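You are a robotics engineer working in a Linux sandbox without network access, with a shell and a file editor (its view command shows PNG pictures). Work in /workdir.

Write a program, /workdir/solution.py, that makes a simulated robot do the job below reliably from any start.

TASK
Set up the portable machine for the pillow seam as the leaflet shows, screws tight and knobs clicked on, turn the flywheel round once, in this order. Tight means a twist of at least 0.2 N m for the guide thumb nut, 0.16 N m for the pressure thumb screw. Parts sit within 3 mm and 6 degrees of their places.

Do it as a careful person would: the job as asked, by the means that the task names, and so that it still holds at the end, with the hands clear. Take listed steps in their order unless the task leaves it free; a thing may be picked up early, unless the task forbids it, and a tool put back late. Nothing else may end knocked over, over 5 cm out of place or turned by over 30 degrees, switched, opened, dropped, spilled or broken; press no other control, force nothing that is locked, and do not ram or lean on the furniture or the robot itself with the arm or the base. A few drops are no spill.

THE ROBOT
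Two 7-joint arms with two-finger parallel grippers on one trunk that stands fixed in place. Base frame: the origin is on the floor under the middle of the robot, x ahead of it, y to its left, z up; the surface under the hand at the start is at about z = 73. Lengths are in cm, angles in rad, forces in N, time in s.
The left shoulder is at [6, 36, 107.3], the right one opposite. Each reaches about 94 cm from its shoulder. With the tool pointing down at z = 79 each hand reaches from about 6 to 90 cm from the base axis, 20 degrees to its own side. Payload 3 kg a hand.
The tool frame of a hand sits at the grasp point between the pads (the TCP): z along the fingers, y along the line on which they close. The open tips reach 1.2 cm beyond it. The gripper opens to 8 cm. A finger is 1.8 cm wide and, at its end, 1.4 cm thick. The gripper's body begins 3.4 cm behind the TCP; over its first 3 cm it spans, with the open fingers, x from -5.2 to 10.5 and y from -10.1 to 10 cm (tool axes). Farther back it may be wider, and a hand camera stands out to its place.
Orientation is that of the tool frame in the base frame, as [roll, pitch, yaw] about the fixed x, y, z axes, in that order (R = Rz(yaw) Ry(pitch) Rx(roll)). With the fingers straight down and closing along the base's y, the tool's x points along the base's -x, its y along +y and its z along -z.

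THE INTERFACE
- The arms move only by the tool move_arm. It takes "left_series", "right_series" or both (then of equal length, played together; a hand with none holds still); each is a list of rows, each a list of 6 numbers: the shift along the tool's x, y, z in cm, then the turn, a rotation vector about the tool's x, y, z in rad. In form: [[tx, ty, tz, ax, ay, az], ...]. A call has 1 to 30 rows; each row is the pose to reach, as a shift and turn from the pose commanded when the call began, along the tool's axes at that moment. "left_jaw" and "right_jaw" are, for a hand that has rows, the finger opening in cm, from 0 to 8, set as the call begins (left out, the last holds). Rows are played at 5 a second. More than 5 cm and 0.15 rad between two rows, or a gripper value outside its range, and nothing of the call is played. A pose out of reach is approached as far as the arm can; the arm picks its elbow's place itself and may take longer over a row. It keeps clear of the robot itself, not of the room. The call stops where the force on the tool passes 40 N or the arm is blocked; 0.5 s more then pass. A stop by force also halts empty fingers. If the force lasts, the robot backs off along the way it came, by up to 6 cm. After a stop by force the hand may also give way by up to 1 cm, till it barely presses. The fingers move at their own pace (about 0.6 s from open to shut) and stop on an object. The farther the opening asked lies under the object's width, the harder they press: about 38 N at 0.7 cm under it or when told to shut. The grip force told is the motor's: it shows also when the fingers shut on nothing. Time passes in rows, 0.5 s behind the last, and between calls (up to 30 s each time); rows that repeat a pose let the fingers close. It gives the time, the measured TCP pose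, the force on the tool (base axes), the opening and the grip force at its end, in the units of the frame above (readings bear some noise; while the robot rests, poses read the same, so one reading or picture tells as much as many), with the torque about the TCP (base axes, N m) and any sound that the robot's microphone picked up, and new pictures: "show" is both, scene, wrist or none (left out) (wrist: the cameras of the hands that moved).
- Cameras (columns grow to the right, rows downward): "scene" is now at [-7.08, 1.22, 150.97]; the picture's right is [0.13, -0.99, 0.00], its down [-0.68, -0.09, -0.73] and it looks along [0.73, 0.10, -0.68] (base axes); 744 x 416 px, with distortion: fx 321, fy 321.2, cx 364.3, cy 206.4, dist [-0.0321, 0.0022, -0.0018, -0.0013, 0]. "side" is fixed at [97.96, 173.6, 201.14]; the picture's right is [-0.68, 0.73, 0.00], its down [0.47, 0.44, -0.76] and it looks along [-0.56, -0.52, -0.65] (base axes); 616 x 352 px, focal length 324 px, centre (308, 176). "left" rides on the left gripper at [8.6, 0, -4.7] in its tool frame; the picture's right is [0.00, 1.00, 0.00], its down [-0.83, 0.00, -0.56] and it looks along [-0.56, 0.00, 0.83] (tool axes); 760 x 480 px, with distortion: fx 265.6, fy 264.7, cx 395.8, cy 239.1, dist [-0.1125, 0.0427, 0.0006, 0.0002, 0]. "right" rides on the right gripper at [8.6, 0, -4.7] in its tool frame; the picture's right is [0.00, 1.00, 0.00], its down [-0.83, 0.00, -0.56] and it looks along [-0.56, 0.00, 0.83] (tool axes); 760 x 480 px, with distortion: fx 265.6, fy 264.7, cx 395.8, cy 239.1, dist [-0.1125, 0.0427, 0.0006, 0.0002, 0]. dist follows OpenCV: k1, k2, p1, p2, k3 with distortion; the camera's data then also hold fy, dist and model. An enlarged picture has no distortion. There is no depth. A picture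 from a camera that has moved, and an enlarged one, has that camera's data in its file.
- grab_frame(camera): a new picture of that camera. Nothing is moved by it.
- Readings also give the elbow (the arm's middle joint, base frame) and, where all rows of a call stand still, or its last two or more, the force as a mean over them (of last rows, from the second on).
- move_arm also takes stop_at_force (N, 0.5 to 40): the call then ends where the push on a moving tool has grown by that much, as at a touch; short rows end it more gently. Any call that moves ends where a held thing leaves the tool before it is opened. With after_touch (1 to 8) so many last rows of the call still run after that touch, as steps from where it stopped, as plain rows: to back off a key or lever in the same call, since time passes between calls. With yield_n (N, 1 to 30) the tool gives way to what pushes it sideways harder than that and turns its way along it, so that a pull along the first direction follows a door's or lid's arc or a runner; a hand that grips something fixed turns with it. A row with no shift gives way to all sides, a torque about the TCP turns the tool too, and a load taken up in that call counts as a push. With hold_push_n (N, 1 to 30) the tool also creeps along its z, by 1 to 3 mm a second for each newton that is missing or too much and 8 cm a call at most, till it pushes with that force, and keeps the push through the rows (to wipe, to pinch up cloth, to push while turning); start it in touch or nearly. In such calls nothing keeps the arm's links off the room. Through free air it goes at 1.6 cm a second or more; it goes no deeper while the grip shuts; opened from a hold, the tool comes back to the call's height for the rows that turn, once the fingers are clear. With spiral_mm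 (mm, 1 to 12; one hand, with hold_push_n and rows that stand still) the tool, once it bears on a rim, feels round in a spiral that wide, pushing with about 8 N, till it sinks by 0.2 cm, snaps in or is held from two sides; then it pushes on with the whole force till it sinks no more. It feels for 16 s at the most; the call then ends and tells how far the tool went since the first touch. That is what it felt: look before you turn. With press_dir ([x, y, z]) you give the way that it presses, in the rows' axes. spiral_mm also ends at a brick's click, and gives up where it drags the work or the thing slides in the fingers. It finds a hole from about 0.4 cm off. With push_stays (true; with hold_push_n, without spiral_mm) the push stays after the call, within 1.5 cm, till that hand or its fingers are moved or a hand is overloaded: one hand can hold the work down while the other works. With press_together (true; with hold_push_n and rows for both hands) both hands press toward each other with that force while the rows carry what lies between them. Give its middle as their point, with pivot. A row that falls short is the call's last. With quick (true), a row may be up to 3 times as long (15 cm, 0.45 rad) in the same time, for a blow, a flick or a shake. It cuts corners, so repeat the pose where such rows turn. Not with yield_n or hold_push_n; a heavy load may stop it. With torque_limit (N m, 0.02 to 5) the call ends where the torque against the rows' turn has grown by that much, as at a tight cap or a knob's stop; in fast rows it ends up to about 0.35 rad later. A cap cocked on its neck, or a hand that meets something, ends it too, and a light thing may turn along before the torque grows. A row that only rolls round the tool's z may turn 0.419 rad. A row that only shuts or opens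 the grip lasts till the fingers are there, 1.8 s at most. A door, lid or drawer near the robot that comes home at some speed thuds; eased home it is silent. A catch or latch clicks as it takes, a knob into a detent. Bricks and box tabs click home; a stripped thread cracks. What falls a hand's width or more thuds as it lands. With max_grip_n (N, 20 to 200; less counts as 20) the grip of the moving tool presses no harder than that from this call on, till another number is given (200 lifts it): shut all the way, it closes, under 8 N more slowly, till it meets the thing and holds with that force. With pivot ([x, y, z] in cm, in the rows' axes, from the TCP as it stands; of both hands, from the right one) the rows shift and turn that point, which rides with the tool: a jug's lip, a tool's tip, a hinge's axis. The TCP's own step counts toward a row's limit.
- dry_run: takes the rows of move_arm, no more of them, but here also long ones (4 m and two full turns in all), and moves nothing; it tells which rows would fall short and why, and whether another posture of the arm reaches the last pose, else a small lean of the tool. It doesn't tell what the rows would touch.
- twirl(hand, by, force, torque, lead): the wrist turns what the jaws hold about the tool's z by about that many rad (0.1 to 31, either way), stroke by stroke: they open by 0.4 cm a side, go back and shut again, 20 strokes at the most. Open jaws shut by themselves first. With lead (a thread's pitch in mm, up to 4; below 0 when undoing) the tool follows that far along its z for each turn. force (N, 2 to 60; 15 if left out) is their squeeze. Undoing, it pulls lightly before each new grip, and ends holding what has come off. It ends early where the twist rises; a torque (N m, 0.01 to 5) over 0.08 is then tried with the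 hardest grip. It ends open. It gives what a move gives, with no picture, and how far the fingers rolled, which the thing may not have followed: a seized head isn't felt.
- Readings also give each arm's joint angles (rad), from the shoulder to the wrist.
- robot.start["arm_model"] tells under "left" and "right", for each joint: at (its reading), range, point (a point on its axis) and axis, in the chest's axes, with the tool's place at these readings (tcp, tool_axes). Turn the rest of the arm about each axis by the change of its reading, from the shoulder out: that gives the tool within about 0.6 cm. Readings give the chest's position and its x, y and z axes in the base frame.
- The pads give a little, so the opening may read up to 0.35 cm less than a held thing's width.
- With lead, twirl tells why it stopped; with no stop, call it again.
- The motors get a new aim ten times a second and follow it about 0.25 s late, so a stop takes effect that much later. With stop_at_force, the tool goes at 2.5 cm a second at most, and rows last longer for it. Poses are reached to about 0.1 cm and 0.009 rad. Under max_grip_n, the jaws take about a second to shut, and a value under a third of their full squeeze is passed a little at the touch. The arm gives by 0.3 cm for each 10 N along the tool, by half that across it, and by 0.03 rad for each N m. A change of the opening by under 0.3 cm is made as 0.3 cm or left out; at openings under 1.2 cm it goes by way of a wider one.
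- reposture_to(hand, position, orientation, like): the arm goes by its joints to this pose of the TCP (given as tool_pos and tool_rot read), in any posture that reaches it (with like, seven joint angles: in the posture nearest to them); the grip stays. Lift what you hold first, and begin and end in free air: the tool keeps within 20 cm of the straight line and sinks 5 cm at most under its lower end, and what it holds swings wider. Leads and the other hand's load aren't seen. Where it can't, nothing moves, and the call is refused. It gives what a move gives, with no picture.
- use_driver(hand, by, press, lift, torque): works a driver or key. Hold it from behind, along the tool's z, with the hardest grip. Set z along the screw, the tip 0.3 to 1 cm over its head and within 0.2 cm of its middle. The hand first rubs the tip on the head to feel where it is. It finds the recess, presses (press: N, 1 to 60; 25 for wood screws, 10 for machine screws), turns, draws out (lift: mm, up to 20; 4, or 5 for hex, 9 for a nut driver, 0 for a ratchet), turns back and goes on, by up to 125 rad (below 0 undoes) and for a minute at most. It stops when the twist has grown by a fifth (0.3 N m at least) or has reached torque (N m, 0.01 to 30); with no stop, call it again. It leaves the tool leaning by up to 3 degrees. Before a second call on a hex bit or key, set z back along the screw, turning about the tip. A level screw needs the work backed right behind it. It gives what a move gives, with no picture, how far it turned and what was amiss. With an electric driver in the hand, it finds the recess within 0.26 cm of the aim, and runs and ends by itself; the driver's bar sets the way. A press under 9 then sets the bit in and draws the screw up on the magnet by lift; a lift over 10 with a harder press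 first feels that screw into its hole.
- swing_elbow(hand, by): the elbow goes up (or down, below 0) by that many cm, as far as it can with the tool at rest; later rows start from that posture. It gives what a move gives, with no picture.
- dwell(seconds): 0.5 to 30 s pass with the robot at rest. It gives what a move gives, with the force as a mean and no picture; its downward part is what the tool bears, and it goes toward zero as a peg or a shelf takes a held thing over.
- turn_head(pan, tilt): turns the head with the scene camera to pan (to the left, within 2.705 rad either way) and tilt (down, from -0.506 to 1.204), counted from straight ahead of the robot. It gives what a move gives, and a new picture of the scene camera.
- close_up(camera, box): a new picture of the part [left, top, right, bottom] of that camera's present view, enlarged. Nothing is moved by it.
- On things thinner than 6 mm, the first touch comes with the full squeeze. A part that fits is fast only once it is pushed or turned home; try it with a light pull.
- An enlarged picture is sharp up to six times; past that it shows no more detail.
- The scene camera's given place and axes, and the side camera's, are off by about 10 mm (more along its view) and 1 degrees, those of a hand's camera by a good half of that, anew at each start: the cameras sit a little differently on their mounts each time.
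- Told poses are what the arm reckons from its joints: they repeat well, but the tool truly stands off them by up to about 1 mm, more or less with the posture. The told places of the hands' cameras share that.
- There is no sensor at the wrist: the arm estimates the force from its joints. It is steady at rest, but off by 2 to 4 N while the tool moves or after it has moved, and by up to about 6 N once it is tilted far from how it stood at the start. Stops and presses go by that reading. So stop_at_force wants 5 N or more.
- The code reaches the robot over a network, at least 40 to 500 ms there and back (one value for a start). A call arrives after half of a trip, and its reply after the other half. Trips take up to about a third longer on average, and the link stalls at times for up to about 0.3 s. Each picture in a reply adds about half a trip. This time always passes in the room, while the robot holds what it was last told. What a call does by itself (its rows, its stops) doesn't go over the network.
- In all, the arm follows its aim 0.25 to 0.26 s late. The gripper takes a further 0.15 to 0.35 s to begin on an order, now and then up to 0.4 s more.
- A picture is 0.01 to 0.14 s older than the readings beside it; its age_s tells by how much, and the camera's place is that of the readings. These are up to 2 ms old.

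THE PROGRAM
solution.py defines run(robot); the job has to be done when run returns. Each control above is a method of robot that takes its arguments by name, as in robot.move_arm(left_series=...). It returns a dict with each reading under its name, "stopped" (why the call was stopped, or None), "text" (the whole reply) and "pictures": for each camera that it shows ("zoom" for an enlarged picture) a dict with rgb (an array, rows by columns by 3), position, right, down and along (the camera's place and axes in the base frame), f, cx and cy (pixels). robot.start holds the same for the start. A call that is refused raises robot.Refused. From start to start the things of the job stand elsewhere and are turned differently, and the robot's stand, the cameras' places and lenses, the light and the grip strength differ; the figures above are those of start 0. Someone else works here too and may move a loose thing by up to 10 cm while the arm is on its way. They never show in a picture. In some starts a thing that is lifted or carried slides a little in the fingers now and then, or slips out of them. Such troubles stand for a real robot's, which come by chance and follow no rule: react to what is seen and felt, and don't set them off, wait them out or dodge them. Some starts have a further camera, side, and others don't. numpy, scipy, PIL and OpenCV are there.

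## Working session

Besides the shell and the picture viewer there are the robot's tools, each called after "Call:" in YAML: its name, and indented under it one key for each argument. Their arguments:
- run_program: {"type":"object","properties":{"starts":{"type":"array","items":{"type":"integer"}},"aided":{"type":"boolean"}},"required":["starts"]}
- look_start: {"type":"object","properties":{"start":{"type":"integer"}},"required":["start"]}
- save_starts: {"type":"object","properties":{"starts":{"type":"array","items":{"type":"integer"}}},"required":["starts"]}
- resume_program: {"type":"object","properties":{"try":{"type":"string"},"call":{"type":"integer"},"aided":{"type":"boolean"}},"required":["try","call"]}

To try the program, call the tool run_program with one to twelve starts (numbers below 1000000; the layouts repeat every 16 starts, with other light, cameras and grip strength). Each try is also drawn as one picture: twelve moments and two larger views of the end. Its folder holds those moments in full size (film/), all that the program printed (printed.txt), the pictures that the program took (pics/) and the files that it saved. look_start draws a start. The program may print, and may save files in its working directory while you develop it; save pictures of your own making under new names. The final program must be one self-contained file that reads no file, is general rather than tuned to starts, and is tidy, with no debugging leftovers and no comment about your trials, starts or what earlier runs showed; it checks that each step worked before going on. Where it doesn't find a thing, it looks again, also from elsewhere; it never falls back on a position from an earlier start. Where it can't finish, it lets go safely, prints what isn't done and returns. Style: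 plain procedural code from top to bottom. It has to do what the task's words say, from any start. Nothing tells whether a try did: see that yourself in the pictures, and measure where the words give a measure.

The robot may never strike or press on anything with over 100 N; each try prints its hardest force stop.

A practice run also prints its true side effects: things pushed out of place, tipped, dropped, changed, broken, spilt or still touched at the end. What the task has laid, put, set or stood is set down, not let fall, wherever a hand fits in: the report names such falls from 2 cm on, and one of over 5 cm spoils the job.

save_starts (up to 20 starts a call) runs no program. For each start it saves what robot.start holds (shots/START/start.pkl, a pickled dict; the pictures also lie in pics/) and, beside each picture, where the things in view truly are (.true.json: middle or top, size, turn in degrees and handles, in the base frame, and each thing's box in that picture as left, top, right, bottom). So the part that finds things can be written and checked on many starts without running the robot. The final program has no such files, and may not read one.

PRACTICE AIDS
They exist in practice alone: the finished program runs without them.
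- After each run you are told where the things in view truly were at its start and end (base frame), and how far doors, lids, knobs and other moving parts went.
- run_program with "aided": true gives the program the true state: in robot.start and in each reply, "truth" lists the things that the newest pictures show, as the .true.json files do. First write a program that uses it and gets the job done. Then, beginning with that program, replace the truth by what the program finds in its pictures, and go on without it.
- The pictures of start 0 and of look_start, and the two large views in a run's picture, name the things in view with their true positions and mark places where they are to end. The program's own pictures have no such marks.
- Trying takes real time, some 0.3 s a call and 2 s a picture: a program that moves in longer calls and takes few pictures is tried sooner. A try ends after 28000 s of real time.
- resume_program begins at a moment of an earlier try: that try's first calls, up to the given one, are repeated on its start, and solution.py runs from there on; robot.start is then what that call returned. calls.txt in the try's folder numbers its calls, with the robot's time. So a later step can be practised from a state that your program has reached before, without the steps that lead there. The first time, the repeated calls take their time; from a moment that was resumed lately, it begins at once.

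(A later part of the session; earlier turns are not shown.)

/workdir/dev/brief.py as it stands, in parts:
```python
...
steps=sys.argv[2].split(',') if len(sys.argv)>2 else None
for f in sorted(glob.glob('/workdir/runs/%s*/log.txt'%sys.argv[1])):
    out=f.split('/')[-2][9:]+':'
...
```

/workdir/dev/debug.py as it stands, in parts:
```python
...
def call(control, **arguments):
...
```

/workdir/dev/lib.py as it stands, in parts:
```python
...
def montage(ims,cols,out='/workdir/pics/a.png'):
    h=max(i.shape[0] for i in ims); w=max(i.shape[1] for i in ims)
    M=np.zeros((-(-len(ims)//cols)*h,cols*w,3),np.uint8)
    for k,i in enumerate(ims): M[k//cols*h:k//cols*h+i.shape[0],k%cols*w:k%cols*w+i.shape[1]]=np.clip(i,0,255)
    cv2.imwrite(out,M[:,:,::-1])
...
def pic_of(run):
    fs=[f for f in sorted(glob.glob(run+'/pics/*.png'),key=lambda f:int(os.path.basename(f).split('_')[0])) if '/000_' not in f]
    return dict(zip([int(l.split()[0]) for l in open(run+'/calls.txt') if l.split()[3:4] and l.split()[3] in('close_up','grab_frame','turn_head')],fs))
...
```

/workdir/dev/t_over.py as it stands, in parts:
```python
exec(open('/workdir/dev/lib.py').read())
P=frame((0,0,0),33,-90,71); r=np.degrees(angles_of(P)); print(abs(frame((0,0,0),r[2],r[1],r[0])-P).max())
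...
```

```bash
cd /workdir && cat src/42_plan.py
```

```text
# ---------------------------------------------------------------- planning

def make_grip(width, at, facing, tilt, tip):
    """The tool's pose in the part's frame, and the part's width there."""
    lean = np.radians(tilt)
    pose = pointing_down((*at, tip + 1.2 * np.cos(lean) + 0.65 * abs(np.sin(lean))), facing, tilt)
    return shifted(pose, (0, -0.45 * np.sign(tilt) * (abs(tilt) > 40), 0)), width


def fits_hand(name, grip):
    """Whether the part stays clear of the gripper's body."""
    return clearance(carry(inverse(grip[0]), skin(name))[None], hand_shapes(grip[1])[6:])[0] > 0.4


def seating_grips(name):
    way = STEPS[name]
    return [make_grip(way.width, way.at, way.facing, tilt, tip) for tip in way.tips for tilt in way.tilts]


def carrying_grips(name):
    """Grips for moving a part about. If none of the usual ones gets at it, also odd ones, high enough for a tray's rim."""
    way = STEPS[name]
    holds = list(filter(None, [(way.width, way.at, way.facing, way.tips[-1]), way.other]))
    tilts = (0, 15, 30, -20) + (48, 56, -50, 75, -75, 99, -99) * (name == "pin")
    flips = (0, 180) if len(equal_turns(name)) == 1 else (0,)
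    for more_tilts, least_tip in (((), 0), ((22, -30, 40), 0), ((22, -30, 40), 0.68)):
        grips = [make_grip(width, at, facing + flip, tilt, max(tip, least_tip))
                 for width, at, facing, tip in holds for tilt in tilts + more_tilts for flip in flips]
        grips = [grip for grip in grips if fits_hand(name, grip)]
        if approaches(name, now.poses[name], grips):
            break
    return grips


def all_round_grips(name):
    """Grips on a part's main body from every side, for one that has fallen over."""
    body, grips = solids(name)[0], []
    sides = [frame(yaw=90)] if body.round else [frame(yaw=yaw) for yaw in (0, 90, 180, 270)] + [frame(roll=90), frame(roll=-90)]
    for past, side, along, tilt in product((0.45, 0.15), sides, (-2.7, 2.7) if body.half[1] > 4 else (0,), range(0, 360, 10)):
        pose = body.pose @ frame((0, along, 0)) @ side @ frame(pitch=tilt) @ frame((past - 1.2) * UP)
        width = round(2 * abs(side[:3, 1]) @ body.half, 2)
        if 2 < width < 6 and fits_hand(name, (pose, width)):
            grips.append((pose, width))
    return grips


def height_of(pose):
    """How high over the table the lowest part of the hand is at this tool pose."""
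    return carry(pose, [(0, 0, 0), (10.6, 0, -5), (-5.2, 0, -4.6), (0, 10.4, -3.4), (0, -10.4, -3.4)])[:, 2].min() - now.table


def way_out(pose, *offsets):
    """Tool poses from a place by way of the offsets and then up to the travel height; from far out, also inward."""
    path = [pose] + [shifted(pose, offset) for offset in offsets]
    climb = np.array([min(0.4 * (76 - path[-1][0, 3]), 0), 0, max(TRAVEL - height_of(path[-1]), 3)])
    return path + [shifted(path[-1], climb * (part ** 2, 0, part)) for part in (0.15, 0.35, 0.65, 1)]


def way_up(hand):
    """The way from where a hand is to the travel height: straight up, or first out from under the machine's arm."""
    ways = [way_out(tool(hand), part / 4, part / 2, part)[1:]
            for part in [(0, 0, 0.5), (0, -6, 0.5), (0, -12, 0.5)] @ now.poses.get("machine", frame())[:3, :3].T]
    return max(ways, key=lambda way: min(np.min(hand_room(np.array(way[2:]), 4, obstacles())), 0.5))


def with_grip(approach, grip, offsets):
    """Completes an approach by the pose of the part, the opening of the fingers and the offsets of its way out."""
    vars(approach).update(part=approach.tool @ inverse(grip[0]), width=grip[1], offsets=offsets,
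                          opening=round(grip[1] + SLACK + min(approach.room, 1.0), 1))
    return approach


def approaches(name, pose, grips, offsets=(), hands=HANDS, turns=None):
    """The best way for each hand and grip to a part at this pose: {(hand, number of the grip): approach}."""
    best = {}
    for width in {width for _, width in grips}:
        tools = [(number, pose @ frame(yaw=turn) @ grip[0]) for number, grip in enumerate(grips) if grip[1] == width
                 for turn in turns or equal_turns(name)]
        tools = [(number, at) for number, at in tools if at[2, 2] < 0 and abs(at[2, 1]) < 0.2]
        paths = np.reshape([way_out(at, *offsets) for _, at in tools], (-1, len(offsets) + 5, 4, 4))
        for way in rate_paths(paths, width + SLACK, obstacles(name), hands):
            key = way.hand, tools[way.number][0]
            way.merit -= 1.5 * key[1] / len(grips) + 4 * abs(way.tool[2, 1])
            if key not in best or way.merit > best[key].merit:
                best[key] = with_grip(way, grips[key[1]], offsets)
    if not best and not offsets and floor_under(pose[:3, 3]) > now.table + 1:
        return approaches(name, pose, grips, (1.5 * UP, 1.5 * UP + now.poses["machine"][:3, :3] @ (0, -8, 2)), hands)
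    return best


def seat_approaches(name, grips, height=0.0):
    """The ways to a part this high over its seat. The nut needs room for a first stroke."""
    way = STEPS[name]
    lifted = (way.rise - way.sinks) * UP
    return approaches(name, shifted(seat_of(name), (way.sinks + height) * UP), grips,
                      (lifted, lifted + now.poses["machine"][:3, :3] @ way.away), turns=(0, 15, 30) * (name == "nut"))


def best_pair(takes, puts):
    """The merit, take and put of the best transfer that keeps to one hand and one grip."""
    pairs = [(takes[key].merit + puts[key].merit, takes[key], puts[key]) for key in takes if key in puts]
    return max(pairs, key=lambda pair: pair[0], default=None)


def free_spots(name, pose):
    """Places on the table or the trays where there is room for a part now at this pose, the handiest first."""
    places = grid((40, 85), (-45, 70), 3.0).reshape(-1, 2)
    radius = length(skin(name) - middle(name)).max()
    places = places[on_bench(places - (radius + 1.5, 0)) & on_bench(places + (0, radius + 1.5))]
    spots = np.array([(*place, floor_under(place)) for place in places])
    room = clearance(spots[:, None] + 0.3 * UP, standing(obstacles(name)), 12.0) - radius
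    here = (pose[:2, 3] + now.poses["machine"][:2, 3] + (50, 0)) / 3
    chosen = []
    for i in np.argsort(length(places - here) - 3 * np.minimum(room, 6) + 2 * np.maximum(places[:, 0] - 65, 0)):
        if room[i] > 1.5 and all(length(spots[i] - spot) > 7 for spot in chosen):
            chosen.append(spots[i])
    return chosen


def resting_poses(name, spot, leans):
    """Ways to lay a part down at a spot."""
    for lean in leans + (PIN_LEAN,) * (name == "pin"):
        lying = frame(pitch=lean) @ frame(-middle(name))
        lift = -carry(lying, skin(name))[:, 2].min()
        for turn in (0,) if is_round(name) and not lean else (0, 45, -45, 90, -90, 135, -135, 180):
            yield frame(spot + lift * UP, yaw_of(now.poses["machine"]) + turn) @ lying


def plan_move(name, grips, worth=lambda pose: 1.0, leans=(0,)):
    """The take and put that lay a part down at a free spot. worth rates its pose there, or gives None for a useless one."""
    takes, found = approaches(name, now.poses[name], grips), []
    for spot in free_spots(name, now.poses[name]) if takes else ():
        for pose in resting_poses(name, spot, leans):
            merit = worth(pose)
            pair = merit and best_pair(takes, approaches(name, pose, grips, hands={hand for hand, _ in takes}))
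            if pair:
                found.append((pair[0] + merit, *pair[1:]))
        if len(found) >= 4:
            break
    if not found:
        raise Setback(f"no hand can bring the {name} to its place")
    return max(found, key=lambda entry: entry[0])[1:]


def plan_transfer(name):
    """The take and put that bring a part to its seat, or else to a spot for a new grip; and whether it is the seat.

    A pin that lies is first stood up on the machine's bed.
    """
    upright = now.poses[name][2, 2] > 0.7
    grips = seating_grips(name) if upright else carrying_grips(name)
    goals = [seat_approaches(name, grips)] if upright else [approaches(name, now.poses["machine"] @ frame(at), grips) for at in STANDS]

    def direct(pose):
        takes = approaches(name, pose, grips, hands={hand for puts in goals for hand, _ in puts})
        return next(filter(None, (best_pair(takes, puts) for puts in goals)), (None,))

    merit, *pair = direct(now.poses[name])
    return (*pair, upright) if pair else (*plan_move(name, carrying_grips(name), lambda pose: direct(pose)[0]), False)


def plan_put_aside():
    """A free spot at which the load can be set down as it is held: upright if that can be, or else as it comes."""
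    load = now.load
    for leans, spot in product(((0,), (12,), (90, 180), (25, 78, 110, 155)), free_spots(load.name, load_pose())):
        puts = [put for pose in resting_poses(load.name, spot, leans)
                for put in approaches(load.name, pose, [(inverse(load.held), load.width)], hands=[load.hand]).values()]
        if puts:
            return max(puts, key=lambda put: put.merit)
    raise Setback(f"there is no room to set the {load.name} down")


def meeting_ways(name, giver, given, taken):
    """Approaches of both hands to a part in the air between them, with these grips; None if they can't meet so."""
    toward = (0, -1 if giver == "left" else 1, 0)
    facing = from_twist(np.r_[0, 0, 0, Rotation.align_vectors([toward], [given[0][:3, 2] - taken[0][:3, 2]])[0].as_rotvec()])
    for x, height in product((48, 58), (20, 38)):
        poses = [frame((x, 5, now.table + height), yaw, spin) @ facing for yaw in (0, 25, -25) for spin in range(0, 360, 30)]
        ways = [{}, {}]
        for found, hand, grip in zip(ways, (giver, other(giver)), (given, taken)):
            paths = np.array([way_out(at, -16 * at[:3, 2]) for at in poses @ grip[0]])
            for way in rate_paths(paths, grip[1] + SLACK, obstacles(name), [hand]):
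                found[way.number] = with_grip(way, grip, (-16 * way.tool[:3, 2],))
        pair = best_pair(*ways)
        if pair:
            return pair[1:]
    return None


def plan_handover(name):
    """How one hand takes a part that has fallen over, and passes it to the other, which gets it by its top."""
    grips, aloft, options = all_round_grips(name), frame((now.table + 50) * UP), []
    from_top = [(frame(yaw=turn) @ pose, width) for pose, width in grips for turn in equal_turns(name)[::6]
                if pose[2, 2] < -0.9 and hand_room(shifted(pose, (now.table - 0.2) * UP)[None], width, [])[0] > 0]
    for (_, number), take in approaches(name, now.poses[name], grips).items():
        giver = placed(hand_shapes(take.width), aloft @ grips[number][0])
        for pose, width in from_top:
            fingers, body = np.min(hand_room(aloft @ pose @ [frame(), frame(-2 * UP)], width, giver), 1)
            if fingers > 0.3 and body > 0.8:
                options.append((take.merit + 3 * min(fingers, 1) + body - 10 * pose[2, 2], take, grips[number], (pose, width)))
    for _, take, given, taken in sorted(options, key=lambda option: -option[0])[:20]:
        ways = meeting_ways(name, take.hand, given, taken)
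        if ways:
            return take, *ways
    raise Setback(f"no hand can turn the {name} over")


def low_route(way_in):
    """Tool poses that carry the load low over the bench to where a way in begins. None if the arm can't follow."""
    load, first, last, shapes = now.load, tool(now.load.hand), way_in[0], obstacles()
    body, least = carry(load.held, skin(load.name)), to_twist(last @ inverse(first)) * (0, 0, 0, 1, 1, 1)
    for level, bend, turn in product(range(7, TRAVEL, 3), (0, -8), (least, least - 2 * np.pi * unit(least))):
        start, end = (pose[:3, 3] + max(now.table + level - carry(pose, body)[:, 2].min(), 0) * UP for pose in (first, last))
        parts = np.linspace(0, 1, int(max(length(end - start) / 2.5, length(turn) / 0.12)) + 2)
        path = np.array([from_twist(part * turn) @ first for part in parts])
        path[:, :3, 3] = np.linspace(start, end, len(path)) + np.outer(np.sin(np.pi * parts), (bend, 0, 0))
        if bend and not on_bench(path[:, :2, 3] - (3, 0)).all():
            continue
        room = np.min([clearance(carry_all(path, body), shapes), *hand_room(path, load.opening, shapes)], 0)
        if room.min() >= np.clip(room[[0, -1]].min() - 0.05, 0.1, 1.8):
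            postures, margin = follow(load.hand, [*path, *way_in], joints(load.hand))
            if margin > 0.15 and forearm_room(load.hand, postures, shapes).min() > 1:
                return path
    return None


def rehearse(machine):
    """Plans the job with the machine at this pose. Returns its merit and the parts that it would shut in."""
    real, now.poses = now.poses, {**now.poses, "machine": machine}
    merit, shut_in = 0 if plan_flywheel() else -999, []
    for name in filter(real.__contains__, STEPS) if not merit else ():
        try:
            take, put, seated = plan_transfer(name)
            merit += min(take.merit - 5, 0) + (min(put.merit - 4, 0) if seated else -2)
        except Setback:
            if approaches(name, real[name], carrying_grips(name)) or not seat_approaches(name, seating_grips(name)):
                merit -= 100
            else:
                shut_in.append(name)
        now.poses[name] = seat_of(name)
    now.poses = real
    return merit - sum(6 if approaches(name, real[name], carrying_grips(name)) else 100 for name in shut_in), shut_in


def plan_flywheel():
    """The approach to the flywheel, and the tool's pose on the machine as a stroke begins."""
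    hub, out = frame(WHEEL, pitch=-90), 8 * now.poses["machine"][:3, 0]
    rolls = [[hub @ frame(yaw=first - part * STROKE) for part in (1, 0.5, 0)] for first in range(0, 360, 20)]
    paths = np.array([[*tools[:2], *way_out(tools[2], out)] for tools in now.poses["machine"] @ rolls])
    way = max(rate_paths(paths, 8, obstacles()), key=lambda way: way.merit, default=None)
    return way and (way, rolls[way.number][2])


def machine_places():
    """Places for the machine, its front toward the robot; the handiest first."""
    poses = np.array([frame((x, y, now.table), yaw) for x in range(56, 77, 2) for y in range(-16, 30)
                      for yaw in (-90, -80, -70, -100, -110)])
    foot = carry_all(poses, skin_of(SHAPES["machine"][2], 1.5))
    free = (clearance(foot, obstacles("machine")) > 1.2) & on_bench(foot[..., :2] - (3, 0)).all(1)
    poses = np.array([now.poses["machine"], *poses[free]])
    over = carry_all(inverse(poses), np.array([pose[:3, 3] + 12 * UP for name, pose in now.poses.items() if name in STEPS]))
    gaps = np.min([distance_to(shape, over) for shape in solids("machine")], 0)
    stretch = length(carry_all(poses, np.array([(*WELL, 0)]))[:, 0, :2] - now.arms["left"].points[0, :2])
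    cost = (0.4 * abs(stretch - 62) + 0.1 * abs(poses[:, 1, 3]) + 0.1 * abs(np.array([*map(yaw_of, poses)]) + 90)
            + 0.05 * np.sum(np.maximum(14 - gaps, 0) ** 2, 1))
    cost[0] -= 3
    tried = []
    for pose in poses[np.argsort(cost)]:
        if not any(is_near(pose, earlier, 3) for earlier in tried):
            tried.append(pose)
            yield pose


def plan_machine_move(last, highest):
    """How to take the machine by its arm, and its poses on the way to last, lifted as little as may be."""
    first, shapes = now.poses["machine"], obstacles("machine")
    hull = np.vstack([skin_of(shape, 1.2) for shape in solids("machine")[:6]])
    grips = [make_grip(HANDLE.width, HANDLE.at, flip, tilt, HANDLE.tips[0]) for tilt in HANDLE.tilts for flip in (0, 180)]
    takes = sorted(approaches("machine", first, grips).values(), key=lambda take: -take.merit)
    least, shift = yaw_of(inverse(first) @ last), last[:3, 3] - first[:3, 3]
    turns = (least, least - np.copysign(360, least))[:1 + int(abs(least) > 120)]
    for lift, turn, bend in product(np.arange(2, highest, 1.2), turns, [(0, 0, 0), (-4, 0, 0), (0, -4, 0), (0, 4, 0)]):
        path = np.array([frame(first[:3, 3] + part * shift + np.sin(np.pi * part) * np.array(bend) + lift * UP,
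                               yaw_of(first) + part * turn) for part in np.linspace(0, 1, 25)])
        for take in takes if clearance(carry_all(path, hull), shapes).min() > 1.5 else ():
            tools = np.array([first, *path, last, shifted(last, 12 * UP)]) @ inverse(first) @ take.tool
            if follow(take.hand, tools, take.posture)[1] > 0.2:
                return take, path
    return None


def choose_machine_place():
    """A place for the machine, and the parts that have to be fetched from behind it beforehand."""
    rated = []
    for count, place in zip(range(40), machine_places()):
        if np.allclose(place, now.poses["machine"]) or plan_machine_move(place, 4.5 + count):
            rated.append((*rehearse(place), place))
            log("place", place[:2, 3], "%.0f %.1f" % (yaw_of(place), rated[-1][0]), rated[-1][1])  # DEBUG
        if sum(merit > -100 for merit, _, _ in rated) >= 5:
            break
    if not rated:
        raise Setback("there is no room to turn the machine")
    _, shut_in, place = max(rated, key=lambda entry: entry[0])
    return place, shut_in


def plan_fetch(name, machine):
    """The take and put that bring a part to where it can be reached once the machine stands at this pose."""
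    hull = placed(solids("machine"), machine)

    def worth(pose):
        real, now.poses = now.poses, {**now.poses, "machine": machine, name: pose}
        free = clearance(carry(pose, skin(name))[None], hull, 6.0)[0] > 5
        merits = [take.merit for take in approaches(name, pose, carrying_grips(name)).values()] if free else []
        now.poses = real
        return max(merits, default=None)

    return plan_move(name, carrying_grips(name), worth)
```

```bash
cd /workdir; for r in 129 134 130; do echo "== $r"; sed -n '/===== flywheel/,$p' runs/035_start$r/log.txt | grep -E "wheel|turned|stopped|machine" | grep -v FINAL | cut -c1-170; done; for r in 128 132; do echo == $r; grep -E "\] place|machine to|machine set" runs/035_start$r/log.txt; done
```

```text
== 129
[870 2032s] ===== flywheel
[874 2051s] machine 0.43 [ 0.32 -0.08 -0.06 -0.    0.    0.24] ERR [-0.52 -0.31  0.42] yaw -0.2
[876 2055s] machine 0.64 [-0.17  0.07 -0.27 -0.01 -0.    0.14] ERR [-0.39 -0.18  0.15] yaw -0.1
[878 2058s] machine 0.70 [-0.08  0.04 -0.03 -0.02  0.01  0.18] ERR [-0.32 -0.12  0.12] yaw 0.1
[879 2058s] wheel 4 2 [-2.6, 1.8, -0.3] [-0.2, 0.05, 0.01]
[881 2067s] turned 6.15 [0.1, 4.3, -11.0] [-0.05, 0.05, -0.38]
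[884 2074s] wheel 92 90 [-1.6, 2.3, -1.2] [-0.13, 0.03, -0.1]
[886 2082s] turned 6.09 [-0.5, 3.8, -11.2] [-0.17, 0.01, -0.49]
[889 2088s] wheel 192 190 [-2.0, 1.7, -0.4] [-0.1, 0.14, -0.09]
[891 2096s] turned 6.09 [0.5, 3.5, -12.4] [-0.28, 0.26, -0.28]
[894 2103s] wheel 274 272 [-1.7, 0.9, -1.6] [-0.12, -0.16, 0.02]
[896 2111s] turned 6.09 [0.4, 5.9, -12.1] [-0.43, 0.13, -0.41]
[899 2118s] wheel 358 356 [-1.8, 2.1, -0.7] [-0.09, 0.06, -0.07]
[901 2123s] turned 6.12 [-2.1, 3.7, -12.6] [-0.55, 0.25, 0.15]
[904 2128s] wheel 322 320 [-2.5, 0.7, -3.3] [-0.13, -0.04, -0.01]
[906 2136s] stopped row 7 (right hand): the held thing left the tool; [-6.7, 2.1, -3.0] short by [ 0.08  0.12 -0.34]
[906 2136s] turned 2.41 [-6.7, 2.1, -3.0] [0.03, 0.02, -0.08]
[909 2142s] wheel 194 552 [-10.9, 3.1, 23.4] [0.06, -1.06, -0.08]
== 134
[1011 2511s] ===== flywheel
[1015 2530s] machine 0.55 [ 0.31  0.04 -0.11 -0.   -0.01  0.36] ERR [-0.39 -0.39  0.11] yaw -0.3
[1017 2534s] machine 0.67 [-0.17  0.07 -0.09 -0.02  0.    0.53] ERR [-0.3  -0.24  0.02] yaw 0.2
[1019 2538s] machine 0.71 [-0.08  0.04 -0.01 -0.02  0.01  0.37] ERR [-0.25 -0.17  0.01] yaw 0.6
[1020 2538s] wheel 2 0 [-2.3, -1.2, -3.3] [0.46, -0.01, 0.03]
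[1022 2548s] turned 6.18 [0.6, 0.9, -6.6] [-0.08, 0.0, -0.26]
[1025 2555s] wheel 88 86 [-1.1, 0.7, -4.1] [0.27, -0.04, -0.09]
[1027 2563s] turned 6.08 [0.0, 4.0, -11.4] [-0.18, 0.11, -0.27]
[1030 2570s] wheel 190 188 [-2.0, 0.9, -4.0] [0.39, -0.12, -0.06]
[1032 2578s] turned 6.13 [0.1, 6.5, -16.0] [0.0, 0.24, -0.53]
[1035 2585s] wheel 278 276 [-1.8, 0.0, -2.9] [0.37, 0.04, -0.08]
[1037 2594s] turned 6.14 [-0.6, 5.4, -16.3] [-0.13, 0.13, -0.48]
[1040 2601s] wheel 316 314 [-1.5, -3.4, -3.9] [0.26, 0.16, -0.08]
[1042 2608s] turned 6.1 [-3.8, 0.6, -12.8] [-0.45, 0.34, -0.12]
[1045 2614s] wheel 30 388 [-1.1, -2.7, -3.5] [-0.05, 0.11, 0.06]
== 130
[884 2116s] ===== flywheel
[888 2137s] machine 0.55 [ 0.05  0.05 -0.16 -0.   -0.    0.98] ERR [ 0.17 -0.13  0.05] yaw 1.0
[890 2142s] machine 0.69 [-0.   -0.01 -0.06  0.   -0.01 -0.01] ERR [ 0.17 -0.13 -0.01] yaw 1.0
[892 2145s] machine 0.66 [-0.05  0.02  0.01 -0.   -0.01  0.05] ERR [ 0.18 -0.07 -0.01] yaw 1.1
[893 2145s] wheel 0 0 [-0.7, 1.6, 0.0] [-0.23, -0.23, 0.16]
[895 2155s] turned 6.11 [-0.8, 1.2, 3.4] [-0.11, -0.27, 0.26]
[898 2161s] wheel 94 94 [0.1, 1.7, -1.0] [-0.13, -0.16, 0.19]
[900 2169s] turned 6.14 [-4.3, 1.1, 0.6] [-0.2, -0.16, -0.75]
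[903 2176s] wheel 192 192 [0.2, 0.8, -0.6] [-0.14, -0.24, 0.1]
[905 2184s] turned 6.17 [2.6, 5.9, -0.8] [-0.25, -0.12, -0.29]
[908 2190s] wheel 284 284 [-0.3, 1.0, -0.4] [-0.06, -0.19, 0.18]
[910 2199s] turned 6.2 [1.6, 3.2, -8.6] [-0.37, -0.19, -0.05]
[913 2206s] wheel 12 372 [0.7, 1.0, -1.1] [-0.15, -0.08, 0.24]
== 128
[72 71s] place [74. 17.] -70 -999.0 []
[72 71s] place [72. 18.] -80 -999.0 []
[72 71s] place [76. 18.] -80 -999.0 []
[72 71s] place [74. 19.] -90 -13.9 []
[72 71s] place [74. 13.] -70 -999.0 []
[72 71s] place [76. 15.] -80 -999.0 []
[72 71s] place [76. 12.] -80 -999.0 []
[72 71s] place [70. 19.] -90 -19.1 []
[72 71s] place [70. 16.] -70 -999.0 []
[72 71s] place [76. 18.] -100 -999.0 []
[72 71s] place [60. 18.] -110 -409.3 []
[72 71s] place [72. 18.] -100 -18.0 []
[72 71s] place [58. 18.] -100 -215.0 []
[72 71s] place [60. 14.] -110 -115.5 []
[72 71s] place [66. 19.] -90 -118.2 ['tension knob']
[72 71s] place [56. 19.] -90 -313.2 []
[72 71s] place [58. 14.] -100 -315.1 []
[72 71s] place [60. 19.] -90 -218.0 ['tension knob']
[72 71s] place [74. 18.] -110 -999.0 []
[72 71s] place [60. 18.] -70 -21.5 ['tension knob']
[72 71s] place [58. 18.] -80 -318.0 ['tension knob']
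[72 71s] place [62.77 27.96] 1 -999.0 []
[72 71s] machine to [74.   19.   73.03] -89.99999999999999 3.1349138800563594
[93 149s] machine set 0.90 ERR [-0.01  0.   -0.01] yaw 0.1
== 132
[72 64s] place [68. 13.] -100 -13.7 ['screw']
[72 64s] place [70. 14.] -90 -15.4 ['screw']
[72 64s] place [66. 14.] -90 -14.9 ['screw']
[72 64s] place [66. 13.] -110 -12.3 []
[72 64s] place [68. 11.] -90 -13.7 ['screw']
[72 64s] machine to [66.   13.   73.04] -109.99999999999999 3.121689038378733
[91 142s] machine set 0.86 ERR [ 0.01 -0.1   0.07] yaw -0.0
```

```bash
cd /workdir && cat src/40_arm.py; cat dev/lib.py
```

```text
# ---------------------------------------------------------------- what the arms can reach

def read_arm(start, hand):
    model, chest = start["arm_model"][hand], frame(start["chest position"])
    chest[:3, :3] = np.transpose(start["chest axes"])
    low, high = np.transpose(model["range"])
    low[3] = 0.5    # the elbow is straight there
    return SimpleNamespace(at=np.array(model["at"]), low=low, high=high, tool=tool(hand),
                           points=carry(chest, model["point"]), axes=unit(model["axis"] @ chest[:3, :3].T))


def arm_frames(hand, angles):
    """For rows of joint angles: the tool's poses, and the joints' points and axes."""
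    arm, chain, points, axes = now.arms[hand], np.tile(np.eye(4), (len(angles), 1, 1)), [], []
    for point, axis, angle in zip(arm.points, arm.axes, (angles - arm.at).T):
        points.append(chain[:, :3, :3] @ point + chain[:, :3, 3])
        axes.append(chain[:, :3, :3] @ axis)
        chain[:, :3, :3] = chain[:, :3, :3] @ Rotation.from_rotvec(angle[:, None] * axis).as_matrix()
        chain[:, :3, 3] = points[-1] - chain[:, :3, :3] @ point
    return chain @ arm.tool, np.stack(points, 1), np.stack(axes, 1)


def solve_arm(hand, goals, angles, rounds, ease=0.0):
    """Joint angles for the goals, and how far they stay from the limits (below zero if a goal is missed).

    With ease, the elbow also moves up, and away from the limits and the wall.
    """
    arm = now.arms[hand]
    for count in range(rounds):
        tools, points, axes = arm_frames(hand, angles)
        miss = np.c_[(goals[:, :3, 3] - tools[:, :3, 3]) / 50,
                     Rotation.from_matrix(goals[:, :3, :3] @ tools[:, :3, :3].swapaxes(1, 2)).as_rotvec()]
        effect = np.concatenate([np.cross(axes, tools[:, None, :3, 3] - points) / 50, axes], 2).swapaxes(1, 2)
        wish = np.clip(angles, arm.low + 0.4, arm.high - 0.4) - angles - angles * (0, 0, 0.15, 0, 0.15, 0, 0)
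        if "wall" in now.poses:
            crowding = np.maximum(now.poses["wall"][1, 3] + WALL + 18 - points[:, 3, 1], 0)
            wish[:, :3] += crowding[:, None] * np.cross(axes[:, :3], points[:, 3:4] - points[:, :3])[..., 1] / 300
        wish = wish[..., None] * ease * (count < rounds - 4)
        change = wish + effect.swapaxes(1, 2) @ np.linalg.solve(effect @ effect.swapaxes(1, 2) + 1e-4 * np.eye(6),
                                                                miss[..., None] - effect @ wish)
        change = change[..., 0] / np.maximum(1, abs(change).max(1) / 0.4)
        angles = np.clip(angles + change, arm.low, arm.high)
    return angles, np.where(length(miss) < 0.005, np.minimum(angles - arm.low, arm.high - angles).min(1), -1)


def postures_for(hand, goals):
    """The easiest posture for each goal."""
    arm, found = now.arms[hand], []
    for wrist in np.linspace(arm.low[6], arm.high[6], 7)[1::2]:
        found.append(solve_arm(hand, goals, np.tile([0.3, 0.4, 0, 1.8, 0, 1.0, wrist], (len(goals), 1)), 30, 0.8))
    angles, margins = map(np.array, zip(*found))
    best = np.argmax(np.minimum(margins, 0.3) - 0.1 * abs(angles[..., 4]), 0)
    return angles[best, np.arange(len(goals))]


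def follow(hand, path, posture):
    """The postures along a path, and how far they stay from the limits."""
    postures, margin = [posture], 1.0
    for pose in path:
        angles, margins = solve_arm(hand, pose[None], postures[-1][None], 5)
        postures.append(angles[0])
        margin = min(margin, margins[0])
    return np.array(postures[1:]), margin


def obstacles(*but):
    return [shape for shape in known_shapes(*but) if shape.colour]


def standing(shapes):
    """Those that stand out over the trays' floors."""
    return [shape for shape in shapes if shape.pose[2, 3] + shape.half[2] > now.table + 0.9 or shape.half[0] < 9]


def clearance(points, shapes, enough=3.0):
    """For each set of points, how near it comes to the shapes."""
    gaps, centres = np.full(len(points), enough), points.mean(1)
    radii = length(points - centres[:, None]).max(1)
    for shape in shapes:
        near = distance_to(shape, centres) - radii < np.where(gaps > 0, gaps, -np.inf)
        if near.any():
            gaps[near] = np.minimum(gaps[near], distance_to(shape, points[near]).min(1))
    return gaps


def carry_all(poses, points):
    return points @ poses[:, :3, :3].swapaxes(1, 2) + poses[:, None, :3, 3]


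def hand_room(poses, opening, shapes):
    """How much room the fingers and the rest of the hand have at each pose."""
    fingers = carry_all(poses, np.vstack([skin_of(shape, 0.45) for shape in hand_shapes(opening)[:6]]))
    body = carry_all(poses, np.vstack([skin_of(shape, 1.1) for shape in hand_shapes(opening)[6:]]))
    grounded = np.minimum(clearance(fingers, shapes), fingers[..., 2].min(1) - now.table) < -0.2
    return (np.where(grounded, -1, clearance(fingers + 0.25 * UP, standing(shapes))),
            np.minimum(clearance(body, shapes), body[..., 2].min(1) - now.table))


def other(hand):
    return HANDS[hand == "left"]


def forearm_room(hand, angles, shapes):
    """How far the arm stays from the shapes, the table and the other hand in each posture."""
    tools, points, axes = arm_frames(hand, angles)
    elbow, wrist, flange, inward = points[:, 3], points[:, 5], points[:, 6], (8.2 if hand == "right" else -8.2) * axes[:, 5]
    balls = np.stack([flange, *(wrist + part * (elbow - wrist) + side * inward * (1 - part)
                                for part in (0, 0.15, 0.3, 0.5, 0.75, 1) for side in (0, 1))], 1)
    apart = length(np.hstack([balls[..., :2], tools[:, None, :2, 3]]) - PARKED[other(hand)]).min(1) - 18
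    return np.min([clearance(balls, shapes, 10.0), clearance(points[:, 2:4], shapes, 14.0) - 4,
                   balls[..., 2].min(1) - now.table, apart], 0) - 5.5


def is_near(pose, second, distance):
    """Whether two poses are alike, a turn of 4 degrees counting as about a centimetre."""
    return length(to_twist(inverse(pose) @ second) * (1, 1, 1, 15, 15, 15)) < distance


def rate_paths(paths, opening, shapes, hands=HANDS):
    """Rates ways out from a place. paths[i] lists tool poses from that place to the travel height.

    For each hand that can follow one, yields an approach: its merit, both its ends, the posture at its top and the
    room that the fingers have. It counts for less if something blocks the camera's sight or the closing fingers, or if
    one like it has failed.
    """
    fingers, body = np.full((2, len(paths)), 3.0)
    for poses in paths.swapaxes(0, 1):
        free = (fingers > 0) & (body > 0.1)
        if free.any():
            fingers[free], body[free] = np.minimum((fingers[free], body[free]), hand_room(poses[free], opening, shapes))
    numbers = np.flatnonzero((fingers > 0) & (body > 0.1))
    if not len(numbers):
        return
    sight = carry_all(paths[numbers, 0], np.linspace((1, 0, 0), (8.4, 0, -4.6), 12))
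    hampered = (clearance(sight, standing(shapes)) < 0.3) | (hand_room(paths[numbers, 0], opening - SLACK, shapes)[0] < 0)
    for hand in hands:
        angles, margin, room = postures_for(hand, paths[numbers, 0]), 0.4, 3.0
        for poses in paths[numbers].swapaxes(0, 1):
            angles, margins = solve_arm(hand, poses, angles, 5)
            margin, room = np.minimum(margin, margins), np.minimum(room, forearm_room(hand, angles, shapes))
        for i in np.flatnonzero((margin > 0.1) & (room > 0.3)):
            merit = 3 * min(fingers[numbers[i]], 0.8) + 1.5 * np.sqrt(body[numbers[i]]) + 0.3 * room[i] + 6 * margin[i]
            merit -= 3 * (hampered[i] + sum(is_near(pose, paths[numbers[i], 0], 4) for pose in now.failed))
            yield SimpleNamespace(hand=hand, number=numbers[i], merit=merit - 0.2 * abs(angles[i, [2, 4, 6]]).sum(),
                                  tool=paths[numbers[i], 0], top=paths[numbers[i], -1], posture=angles[i], room=fingers[numbers[i]])


import os; os.environ["OPENBLAS_NUM_THREADS"]="1"
import glob,json,pickle,os,sys,time
for f in sorted(glob.glob('/workdir/src/*.py')): exec(compile(open(f).read(),f,'exec'))
np.set_printoptions(precision=3,suppress=True,linewidth=170)
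now.mount_error={h:np.eye(4) for h in HANDS}; now.failed=[]
MOUNT=np.eye(4); MOUNT[:3,:3]=np.c_[[0,1,0],[-.8271,0,-.562],[-.562,0,.8271]]; MOUNT[:3,3]=[8.35,0,-4.55]
def loadpic(f):
    c=json.load(open(f[:-4]+'.json')); c['rgb']=cv2.imread(f)[:,:,::-1].copy(); return c
def loadview(f,hand,tl=None,opening=8,mount=MOUNT):
    v=make_view(loadpic(f),hand,opening); v.tool=tl; v.file=f
    if tl is None: v.tool=v.told@inverse(mount)
    return v
def load_survey(d):
    log=pickle.load(open(d+'/log.pkl','rb'))[0]
    fs=[f for f in sorted(glob.glob(d+'/pics/*.png')) if '/000_' not in f]
    return [[loadview(f,h,t) for f in fs[5*i:5*i+5]] for i,(h,t) in enumerate(log)]
SURVEYS={0:'runs/015_start0',**{s:'runs/016_start%d'%s for s in(1,3,6,9,10,13)}}
AB={'portable machine':'machine','bobbin case':'case','wound bobbin':'bobbin','throat plate':'plate','bobbin cover':'cover','half-inch edge guide':'guide','guide thumb nut':'nut','bed extension':'extension','width knob':'width knob','tension knob':'tension knob','pressure thumb screw':'screw','spare bobbin':'spare bobbin','spool holder pin':'pin','spool felt':'felt','top spool':'spool','spool cap':'cap'}
def truth(s):
    th={}
    for f in glob.glob(f'/workdir/shots/{s%16}/pics/*.true.json'):
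        for t in json.load(open(f))['things']: th[AB[t['name']]]=t
    return th
def montage(ims,cols,out='/workdir/pics/a.png'):
    h=max(i.shape[0] for i in ims); w=max(i.shape[1] for i in ims)
    M=np.zeros((-(-len(ims)//cols)*h,cols*w,3),np.uint8)
    for k,i in enumerate(ims): M[k//cols*h:k//cols*h+i.shape[0],k%cols*w:k%cols*w+i.shape[1]]=np.clip(i,0,255)
    cv2.imwrite(out,M[:,:,::-1])
def draw(view,shapes,pose,size=300,others=(),margin=1.25,at=None,rad=None,text=''):
    p,a=outline(view,edges_of(shapes),pose); k=in_sight(view,p,placed(shapes,pose)+list(others)); uv=project(view,p)
    if at is None: c=(uv.min(0)+uv.max(0))/2; r=(uv.max(0)-uv.min(0)).max()/2*margin
    else: c=project(view,np.array(at)); r=rad*view.lens[0,0]/carry(inverse(camera_of(view)),at)[2]
    s=-size/2/r; A=np.array([[s,0,size/2-s*c[0]],[0,s,size/2-s*c[1]]])
    im=cv2.warpAffine(view.image,A,(size,size),flags=cv2.INTER_CUBIC)
    for q in uv[k]@A[:,:2].T+A[:,2]:
        q=np.round(q).astype(int)
        if 0<=q.min() and q.max()<size: im[q[1],q[0]]=(255,0,255); 
        if 0<=q.min() and q.max()<size-1: im[q[1]+1,q[0]]=(255,255,0)
    if text: cv2.putText(im,text,(2,11),0,.38,(255,255,0))
    return im
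def true_pose(t): return frame((*t['centre'][:2],t['centre'][2]-t['size'][2]/2),t['yaw'])
def old_views():
    V=[]
    for f in sorted(glob.glob('runs/005_start5/pics/*zoom.png'))[:-4]: V.append(loadview(f,'left'))
    for f in sorted(glob.glob('runs/006_start5/pics/*zoom.png')): V.append(loadview(f,'left' if int(os.path.basename(f)[:3])<38 else 'right'))
    return V
def stations_of(V):
    S=[]
    for v in V:
        if S and length(S[-1][0].told[:3,3]-v.told[:3,3])<.2: S[-1].append(v)
        else: S.append([v])
    return S
import re
def refine_dims(src,insts,reaches=(.2,.15,.1,.07,.05,.05),view_sigma=.1,fixed=(),tilt=.01,prior=.15):
    """src: model text; insts: list of [pose, views, others]; equal literals are tied"""
    names=[n for n in dict.fromkeys(re.findall(r'\d+\.\d+',src)) if n not in fixed]; x0=np.array([float(n) for n in names]); x=x0.copy()
    text=lambda x,f='%.7f': re.sub(r'\d+\.\d+',lambda m:f%x[names.index(m[0])] if m[0] in names else m[0],src)
    nd=len(x); nv=sum(len(i[1]) for i in insts); N=nd+6*len(insts)+3*nv; off=np.zeros((nv,3))
    for reach in reaches:
      for it in range(2):
        sh=eval(text(x)); E=edges_of(sh,.1); dE=[]
        for k in range(nd):
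            for e in(1e-4,-1e-4):
                E2=edges_of(eval(text(x+e*np.eye(nd)[k])),.1)
                if E2.shape==E.shape: dE.append((E2,e)); break
            else: dE.append((E,1))
        H=np.zeros((N,N)); g=np.zeros(N); j=0; res=[]
        for i,(P,vs,others) in enumerate(insts):
            for v in vs:
                Q=shifted(P,off[j]); p,a=outline(v,E,Q); k=in_sight(v,p,placed(sh,Q)+others)
                if k.sum()>5:
                    ac,o,c,px=edge_offsets(v,p[k],a[k],reach)
                    J=np.c_[np.array([np.sum((outline(v,E2[k],Q)[0]-p[k])*ac,1)/e for E2,e in dE]).T,ac,np.cross(p[k]-P[:3,3],ac),ac]
                    w=c/(max(reach/4,px/2)**2+o**2)/8; idx=np.r_[:nd,nd+6*i+np.arange(6),nd+6*len(insts)+3*j+np.arange(3)]
                    H[np.ix_(idx,idx)]+=J.T@(J*w[:,None]); g[idx]+=J.T@(w*o); res.append(c*(abs(o)<max(.03,px)))
                j+=1
        pr=np.r_[np.full(nd,1/prior**2),np.tile([1,1,1,1/tilt**2*100,1/tilt**2*100,1e3],len(insts)),np.full(3*nv,1/view_sigma**2)]
        d=np.linalg.solve(H+np.diag(pr),g-pr*np.r_[x-x0,np.zeros(6*len(insts)),off.ravel()])
        x+=d[:nd]; off+=d[nd+6*len(insts):].reshape(-1,3)
        for i,I in enumerate(insts):
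            t=d[nd+6*i:nd+6*i+6]; P=I[0].copy(); P[:3,:3]=Rotation.from_rotvec(t[3:]).as_matrix()@P[:3,:3]; P[:3,3]+=t[:3]; I[0]=P
    return text(x,'%.2f'),off,np.concatenate(res).mean()
def model_src(n):
    s=open('/workdir/src/22_models.py').read(); i=s.index('"%s": '%n)+len(n)+4
    if s[i]!='[': i=s.index('return ')+7
    j=i;d=0
    while True:
        d+=(s[j]=='[')-(s[j]==']'); j+=1
        if d==0: return s[i:j].replace('colour','"red"')
def setup(s):
    cal=pickle.load(open('/workdir/dev/cal.pkl','rb')); st=load_survey(SURVEYS[s]); now.mount_error=cal[s][0]; now.table=73.; now.poses={}; now.wood={h:np.zeros(3) for h in HANDS}
    wide=[v[0] for v in st]; tiles=sum([v[1:] for v in st],[])
    for h in HANDS: balance_colours(h,[v for v in wide if v.hand==h])
    return wide,tiles,cal[s][1]
def fake_world(s):
    global tool
    st=pickle.load(open('shots/%d/start.pkl'%s,'rb')); T=truth(s); now.table=73.; now.readings=st
    def tool(hand):
        r,p,y=np.degrees(st[hand+'_tool_rot']); return frame(st[hand+'_tool_pos'],y,p,r)
    now.arms={h:read_arm(st,h) for h in HANDS}
    f=np.array(T['felt']['centre'][:2]); f=np.round((f-(66.8,-13.5))/5)*5+(66.8,-13.5); M=frame((*(f+(.7,41)),73))
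    now.poses={'mat':M,'wall':M,'wide tray':M@frame((-4.6,21,0)),'narrow tray':M@frame((-4.6,-45,0)),'basket':M@frame((14,44.7,0)),'leaflet':M@frame((20,-43,0))}
    for n,t in T.items():
        now.poses[n]=true_pose(t)
        if n=='pin' and t['tilt']>45: now.poses[n]=frame(t['centre'],s*67,99)@frame(-middle(n))
    if os.path.exists('dev/poses%d.pkl'%s): now.poses['leaflet']=pickle.load(open('dev/poses%d.pkl'%s,'rb'))['leaflet']
def descr(a):
    T=a.tool; y=np.degrees(np.arctan2(-T[0,1],T[1,1])); t=np.degrees(np.arctan2(-T[2,0],-T[2,2]))
    return '%s(%.0f,%.0f) y%.0f t%.0f m%.1f'%(a.hand[0],T[0,3],T[1,3],y,t,a.merit)
def why(name,T,width,offsets=(),hands=HANDS):
    path=np.array(way_out(T,*offsets)); sh=obstacles(name); print(' room',np.round(hand_room(path,width+SLACK,sh),2).tolist())
    for h in hands:
        q=postures_for(h,path[:1]); print('  ',h,q[0].round(2),end=' ')
        for p in path:
            q,m=solve_arm(h,p[None],q,5); print('%.2f/%.1f'%(m[0],forearm_room(h,q,sh)[0]),end=' ')
        print()
def world(s):
    fake_world(s%16)
    for f in glob.glob('runs/027_start%d/state_machine.pkl'%(s%16)): now.poses['leaflet']=pickle.load(open(f,'rb'))['poses']['leaflet']
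    if s>=16:
        r=np.random.default_rng(s); d=np.r_[57.5+5*r.integers(5),7.5+5*r.integers(5),73]-now.poses['mat'][:3,3]
        now.poses={n:shifted(p,d) for n,p in now.poses.items()}
        if r.random()<.5: now.poses['machine']=now.poses['machine']@frame(yaw=180)
        P=now.poses['pin']
        if P[2,2]<.5:
            for _ in range(30):
                Q=frame(carry(P,middle('pin')),r.uniform(0,360),99)@frame(-middle('pin'))
                if clearance(carry(Q,skin('pin'))[None]+.3*UP,standing(obstacles('pin')))[0]>0: now.poses['pin']=Q; break
def survey_views(run):
    vars(now).update(pickle.load(open(run+'/state_machine.pkl','rb')))
    fs=[f for f in sorted(glob.glob(run+'/pics/*.png')) if '/000_' not in f][:50]
    st=[[loadview(f,HANDS[i>=5],None,8,now.first[HANDS[i>=5]].mount) for f in fs[5*i:5*i+5]] for i in range(10)]
    return [v[0] for v in st],sum([v[1:] for v in st],[])
def run_stations(run):
    """all look_all_round stations of a run, in order"""
    fs=[f for f in sorted(glob.glob(run+'/pics/*.png'),key=lambda f:int(os.path.basename(f).split('_')[0])) if '/000_' not in f]; S=[]
    for i,f in enumerate(fs):
        h=f[:-4].split('_')[-1]
        if h in HANDS and len(fs[i+1:i+5])==4 and all('zoom' in g for g in fs[i+1:i+5]):
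            V=[loadview(g,h,None,8,now.first[h].mount) for g in fs[i:i+5]]
            if length(V[0].told[:3,3]-V[4].told[:3,3])<.3: S.append(V)
    return S
def state(f):
    vars(now).update(pickle.load(open(f,'rb'))); now.poses['wall']=now.poses['mat']
def log(*a): print(*a)
def err(*a): return ''
def keep(*a): pass
def pic_of(run):
    fs=[f for f in sorted(glob.glob(run+'/pics/*.png'),key=lambda f:int(os.path.basename(f).split('_')[0])) if '/000_' not in f]
    return dict(zip([int(l.split()[0]) for l in open(run+'/calls.txt') if l.split()[3:4] and l.split()[3] in('close_up','grab_frame','turn_head')],fs))
def seat_views(run,step):
    """(views while lining up, hand, state) of the first go at a step"""
    L=open(run+'/log.txt').read().split('===== ')
    part=[p for p in L if p.startswith(step+'\n')]
    if not part: return None
    state(run+'/state_%s.pkl'%step.replace(' ','')); M=pic_of(run); V=[]; hand=None
    for l in part[0].splitlines():
        m=re.match(r'\[(\d+) \d+s\] (.*)',l)
        if not m: continue
        c,t=int(m[1]),m[2]
        if t.startswith('plan'): hand={'l':'left','r':'right'}[re.findall(r' ([lr])\(',t)[-1]]
        if t.startswith('machine 0'):
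            v=loadview(M[c],hand,None,STEPS[step].width,now.first[hand].mount); v.tool=v.tool@now.tool_error[hand]; v.line=t
            v.load=placed([drum(STEPS[step].width/2+.2,(-1.2,1.9),'white')],frame()); V.append(v)
        if V and (t.startswith(('lowered','SETBACK'))): break
    return V
DEG = np.array([1, 1, 1, 57.3, 57.3, 57.3])
```

```bash
cd /workdir && cat > dev/pics.py <<'E'
# usage: pics.py run cols scale rot call...
import sys
exec(open('/workdir/dev/lib.py').read())
M=pic_of('/workdir/runs/'+sys.argv[1]); s=float(sys.argv[3]); ims=[]
for c in map(int,sys.argv[5:]):
    im=cv2.imread(M[c])[:,:,::-1]
    if sys.argv[4]=='1': im=im[::-1,::-1]
    im=cv2.resize(np.ascontiguousarray(im),None,fx=s,fy=s,interpolation=cv2.INTER_AREA); cv2.putText(im,str(c),(2,12),0,.45,(255,255,0)); ims.append(im)
montage(ims,int(sys.argv[2]))
E
python3 dev/pics.py 035_start129 4 0.45 1 874 879 884 889 894 899 904 909; sed -n '/^\[895/,$p' runs/035_start129/log.txt | cut -c1-200 | tail -12 | head -11; grep -E "^ *(89[5-9]|90[0-9]|91[0-9]) " runs/035_start129/calls.txt | cut -c1-200
```

```text
895 2106.1 s move_arm
896 2110.8 s move_arm
897 2114.0 s move_arm
898 2117.8 s move_arm
899 2118.2 s close_up
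900 2121.1 s move_arm
901 2123.0 s move_arm
902 2126.6 s move_arm
903 2128.2 s move_arm
904 2128.6 s close_up
905 2132.3 s move_arm
906 2135.7 s move_arm
907 2139.2 s move_arm
908 2141.6 s move_arm
909 2141.9 s close_up
910 2145.5 s move_arm
911 2149.5 s move_arm
912 2152.8 s reposture_to
913 2154.1 s turn_head
```

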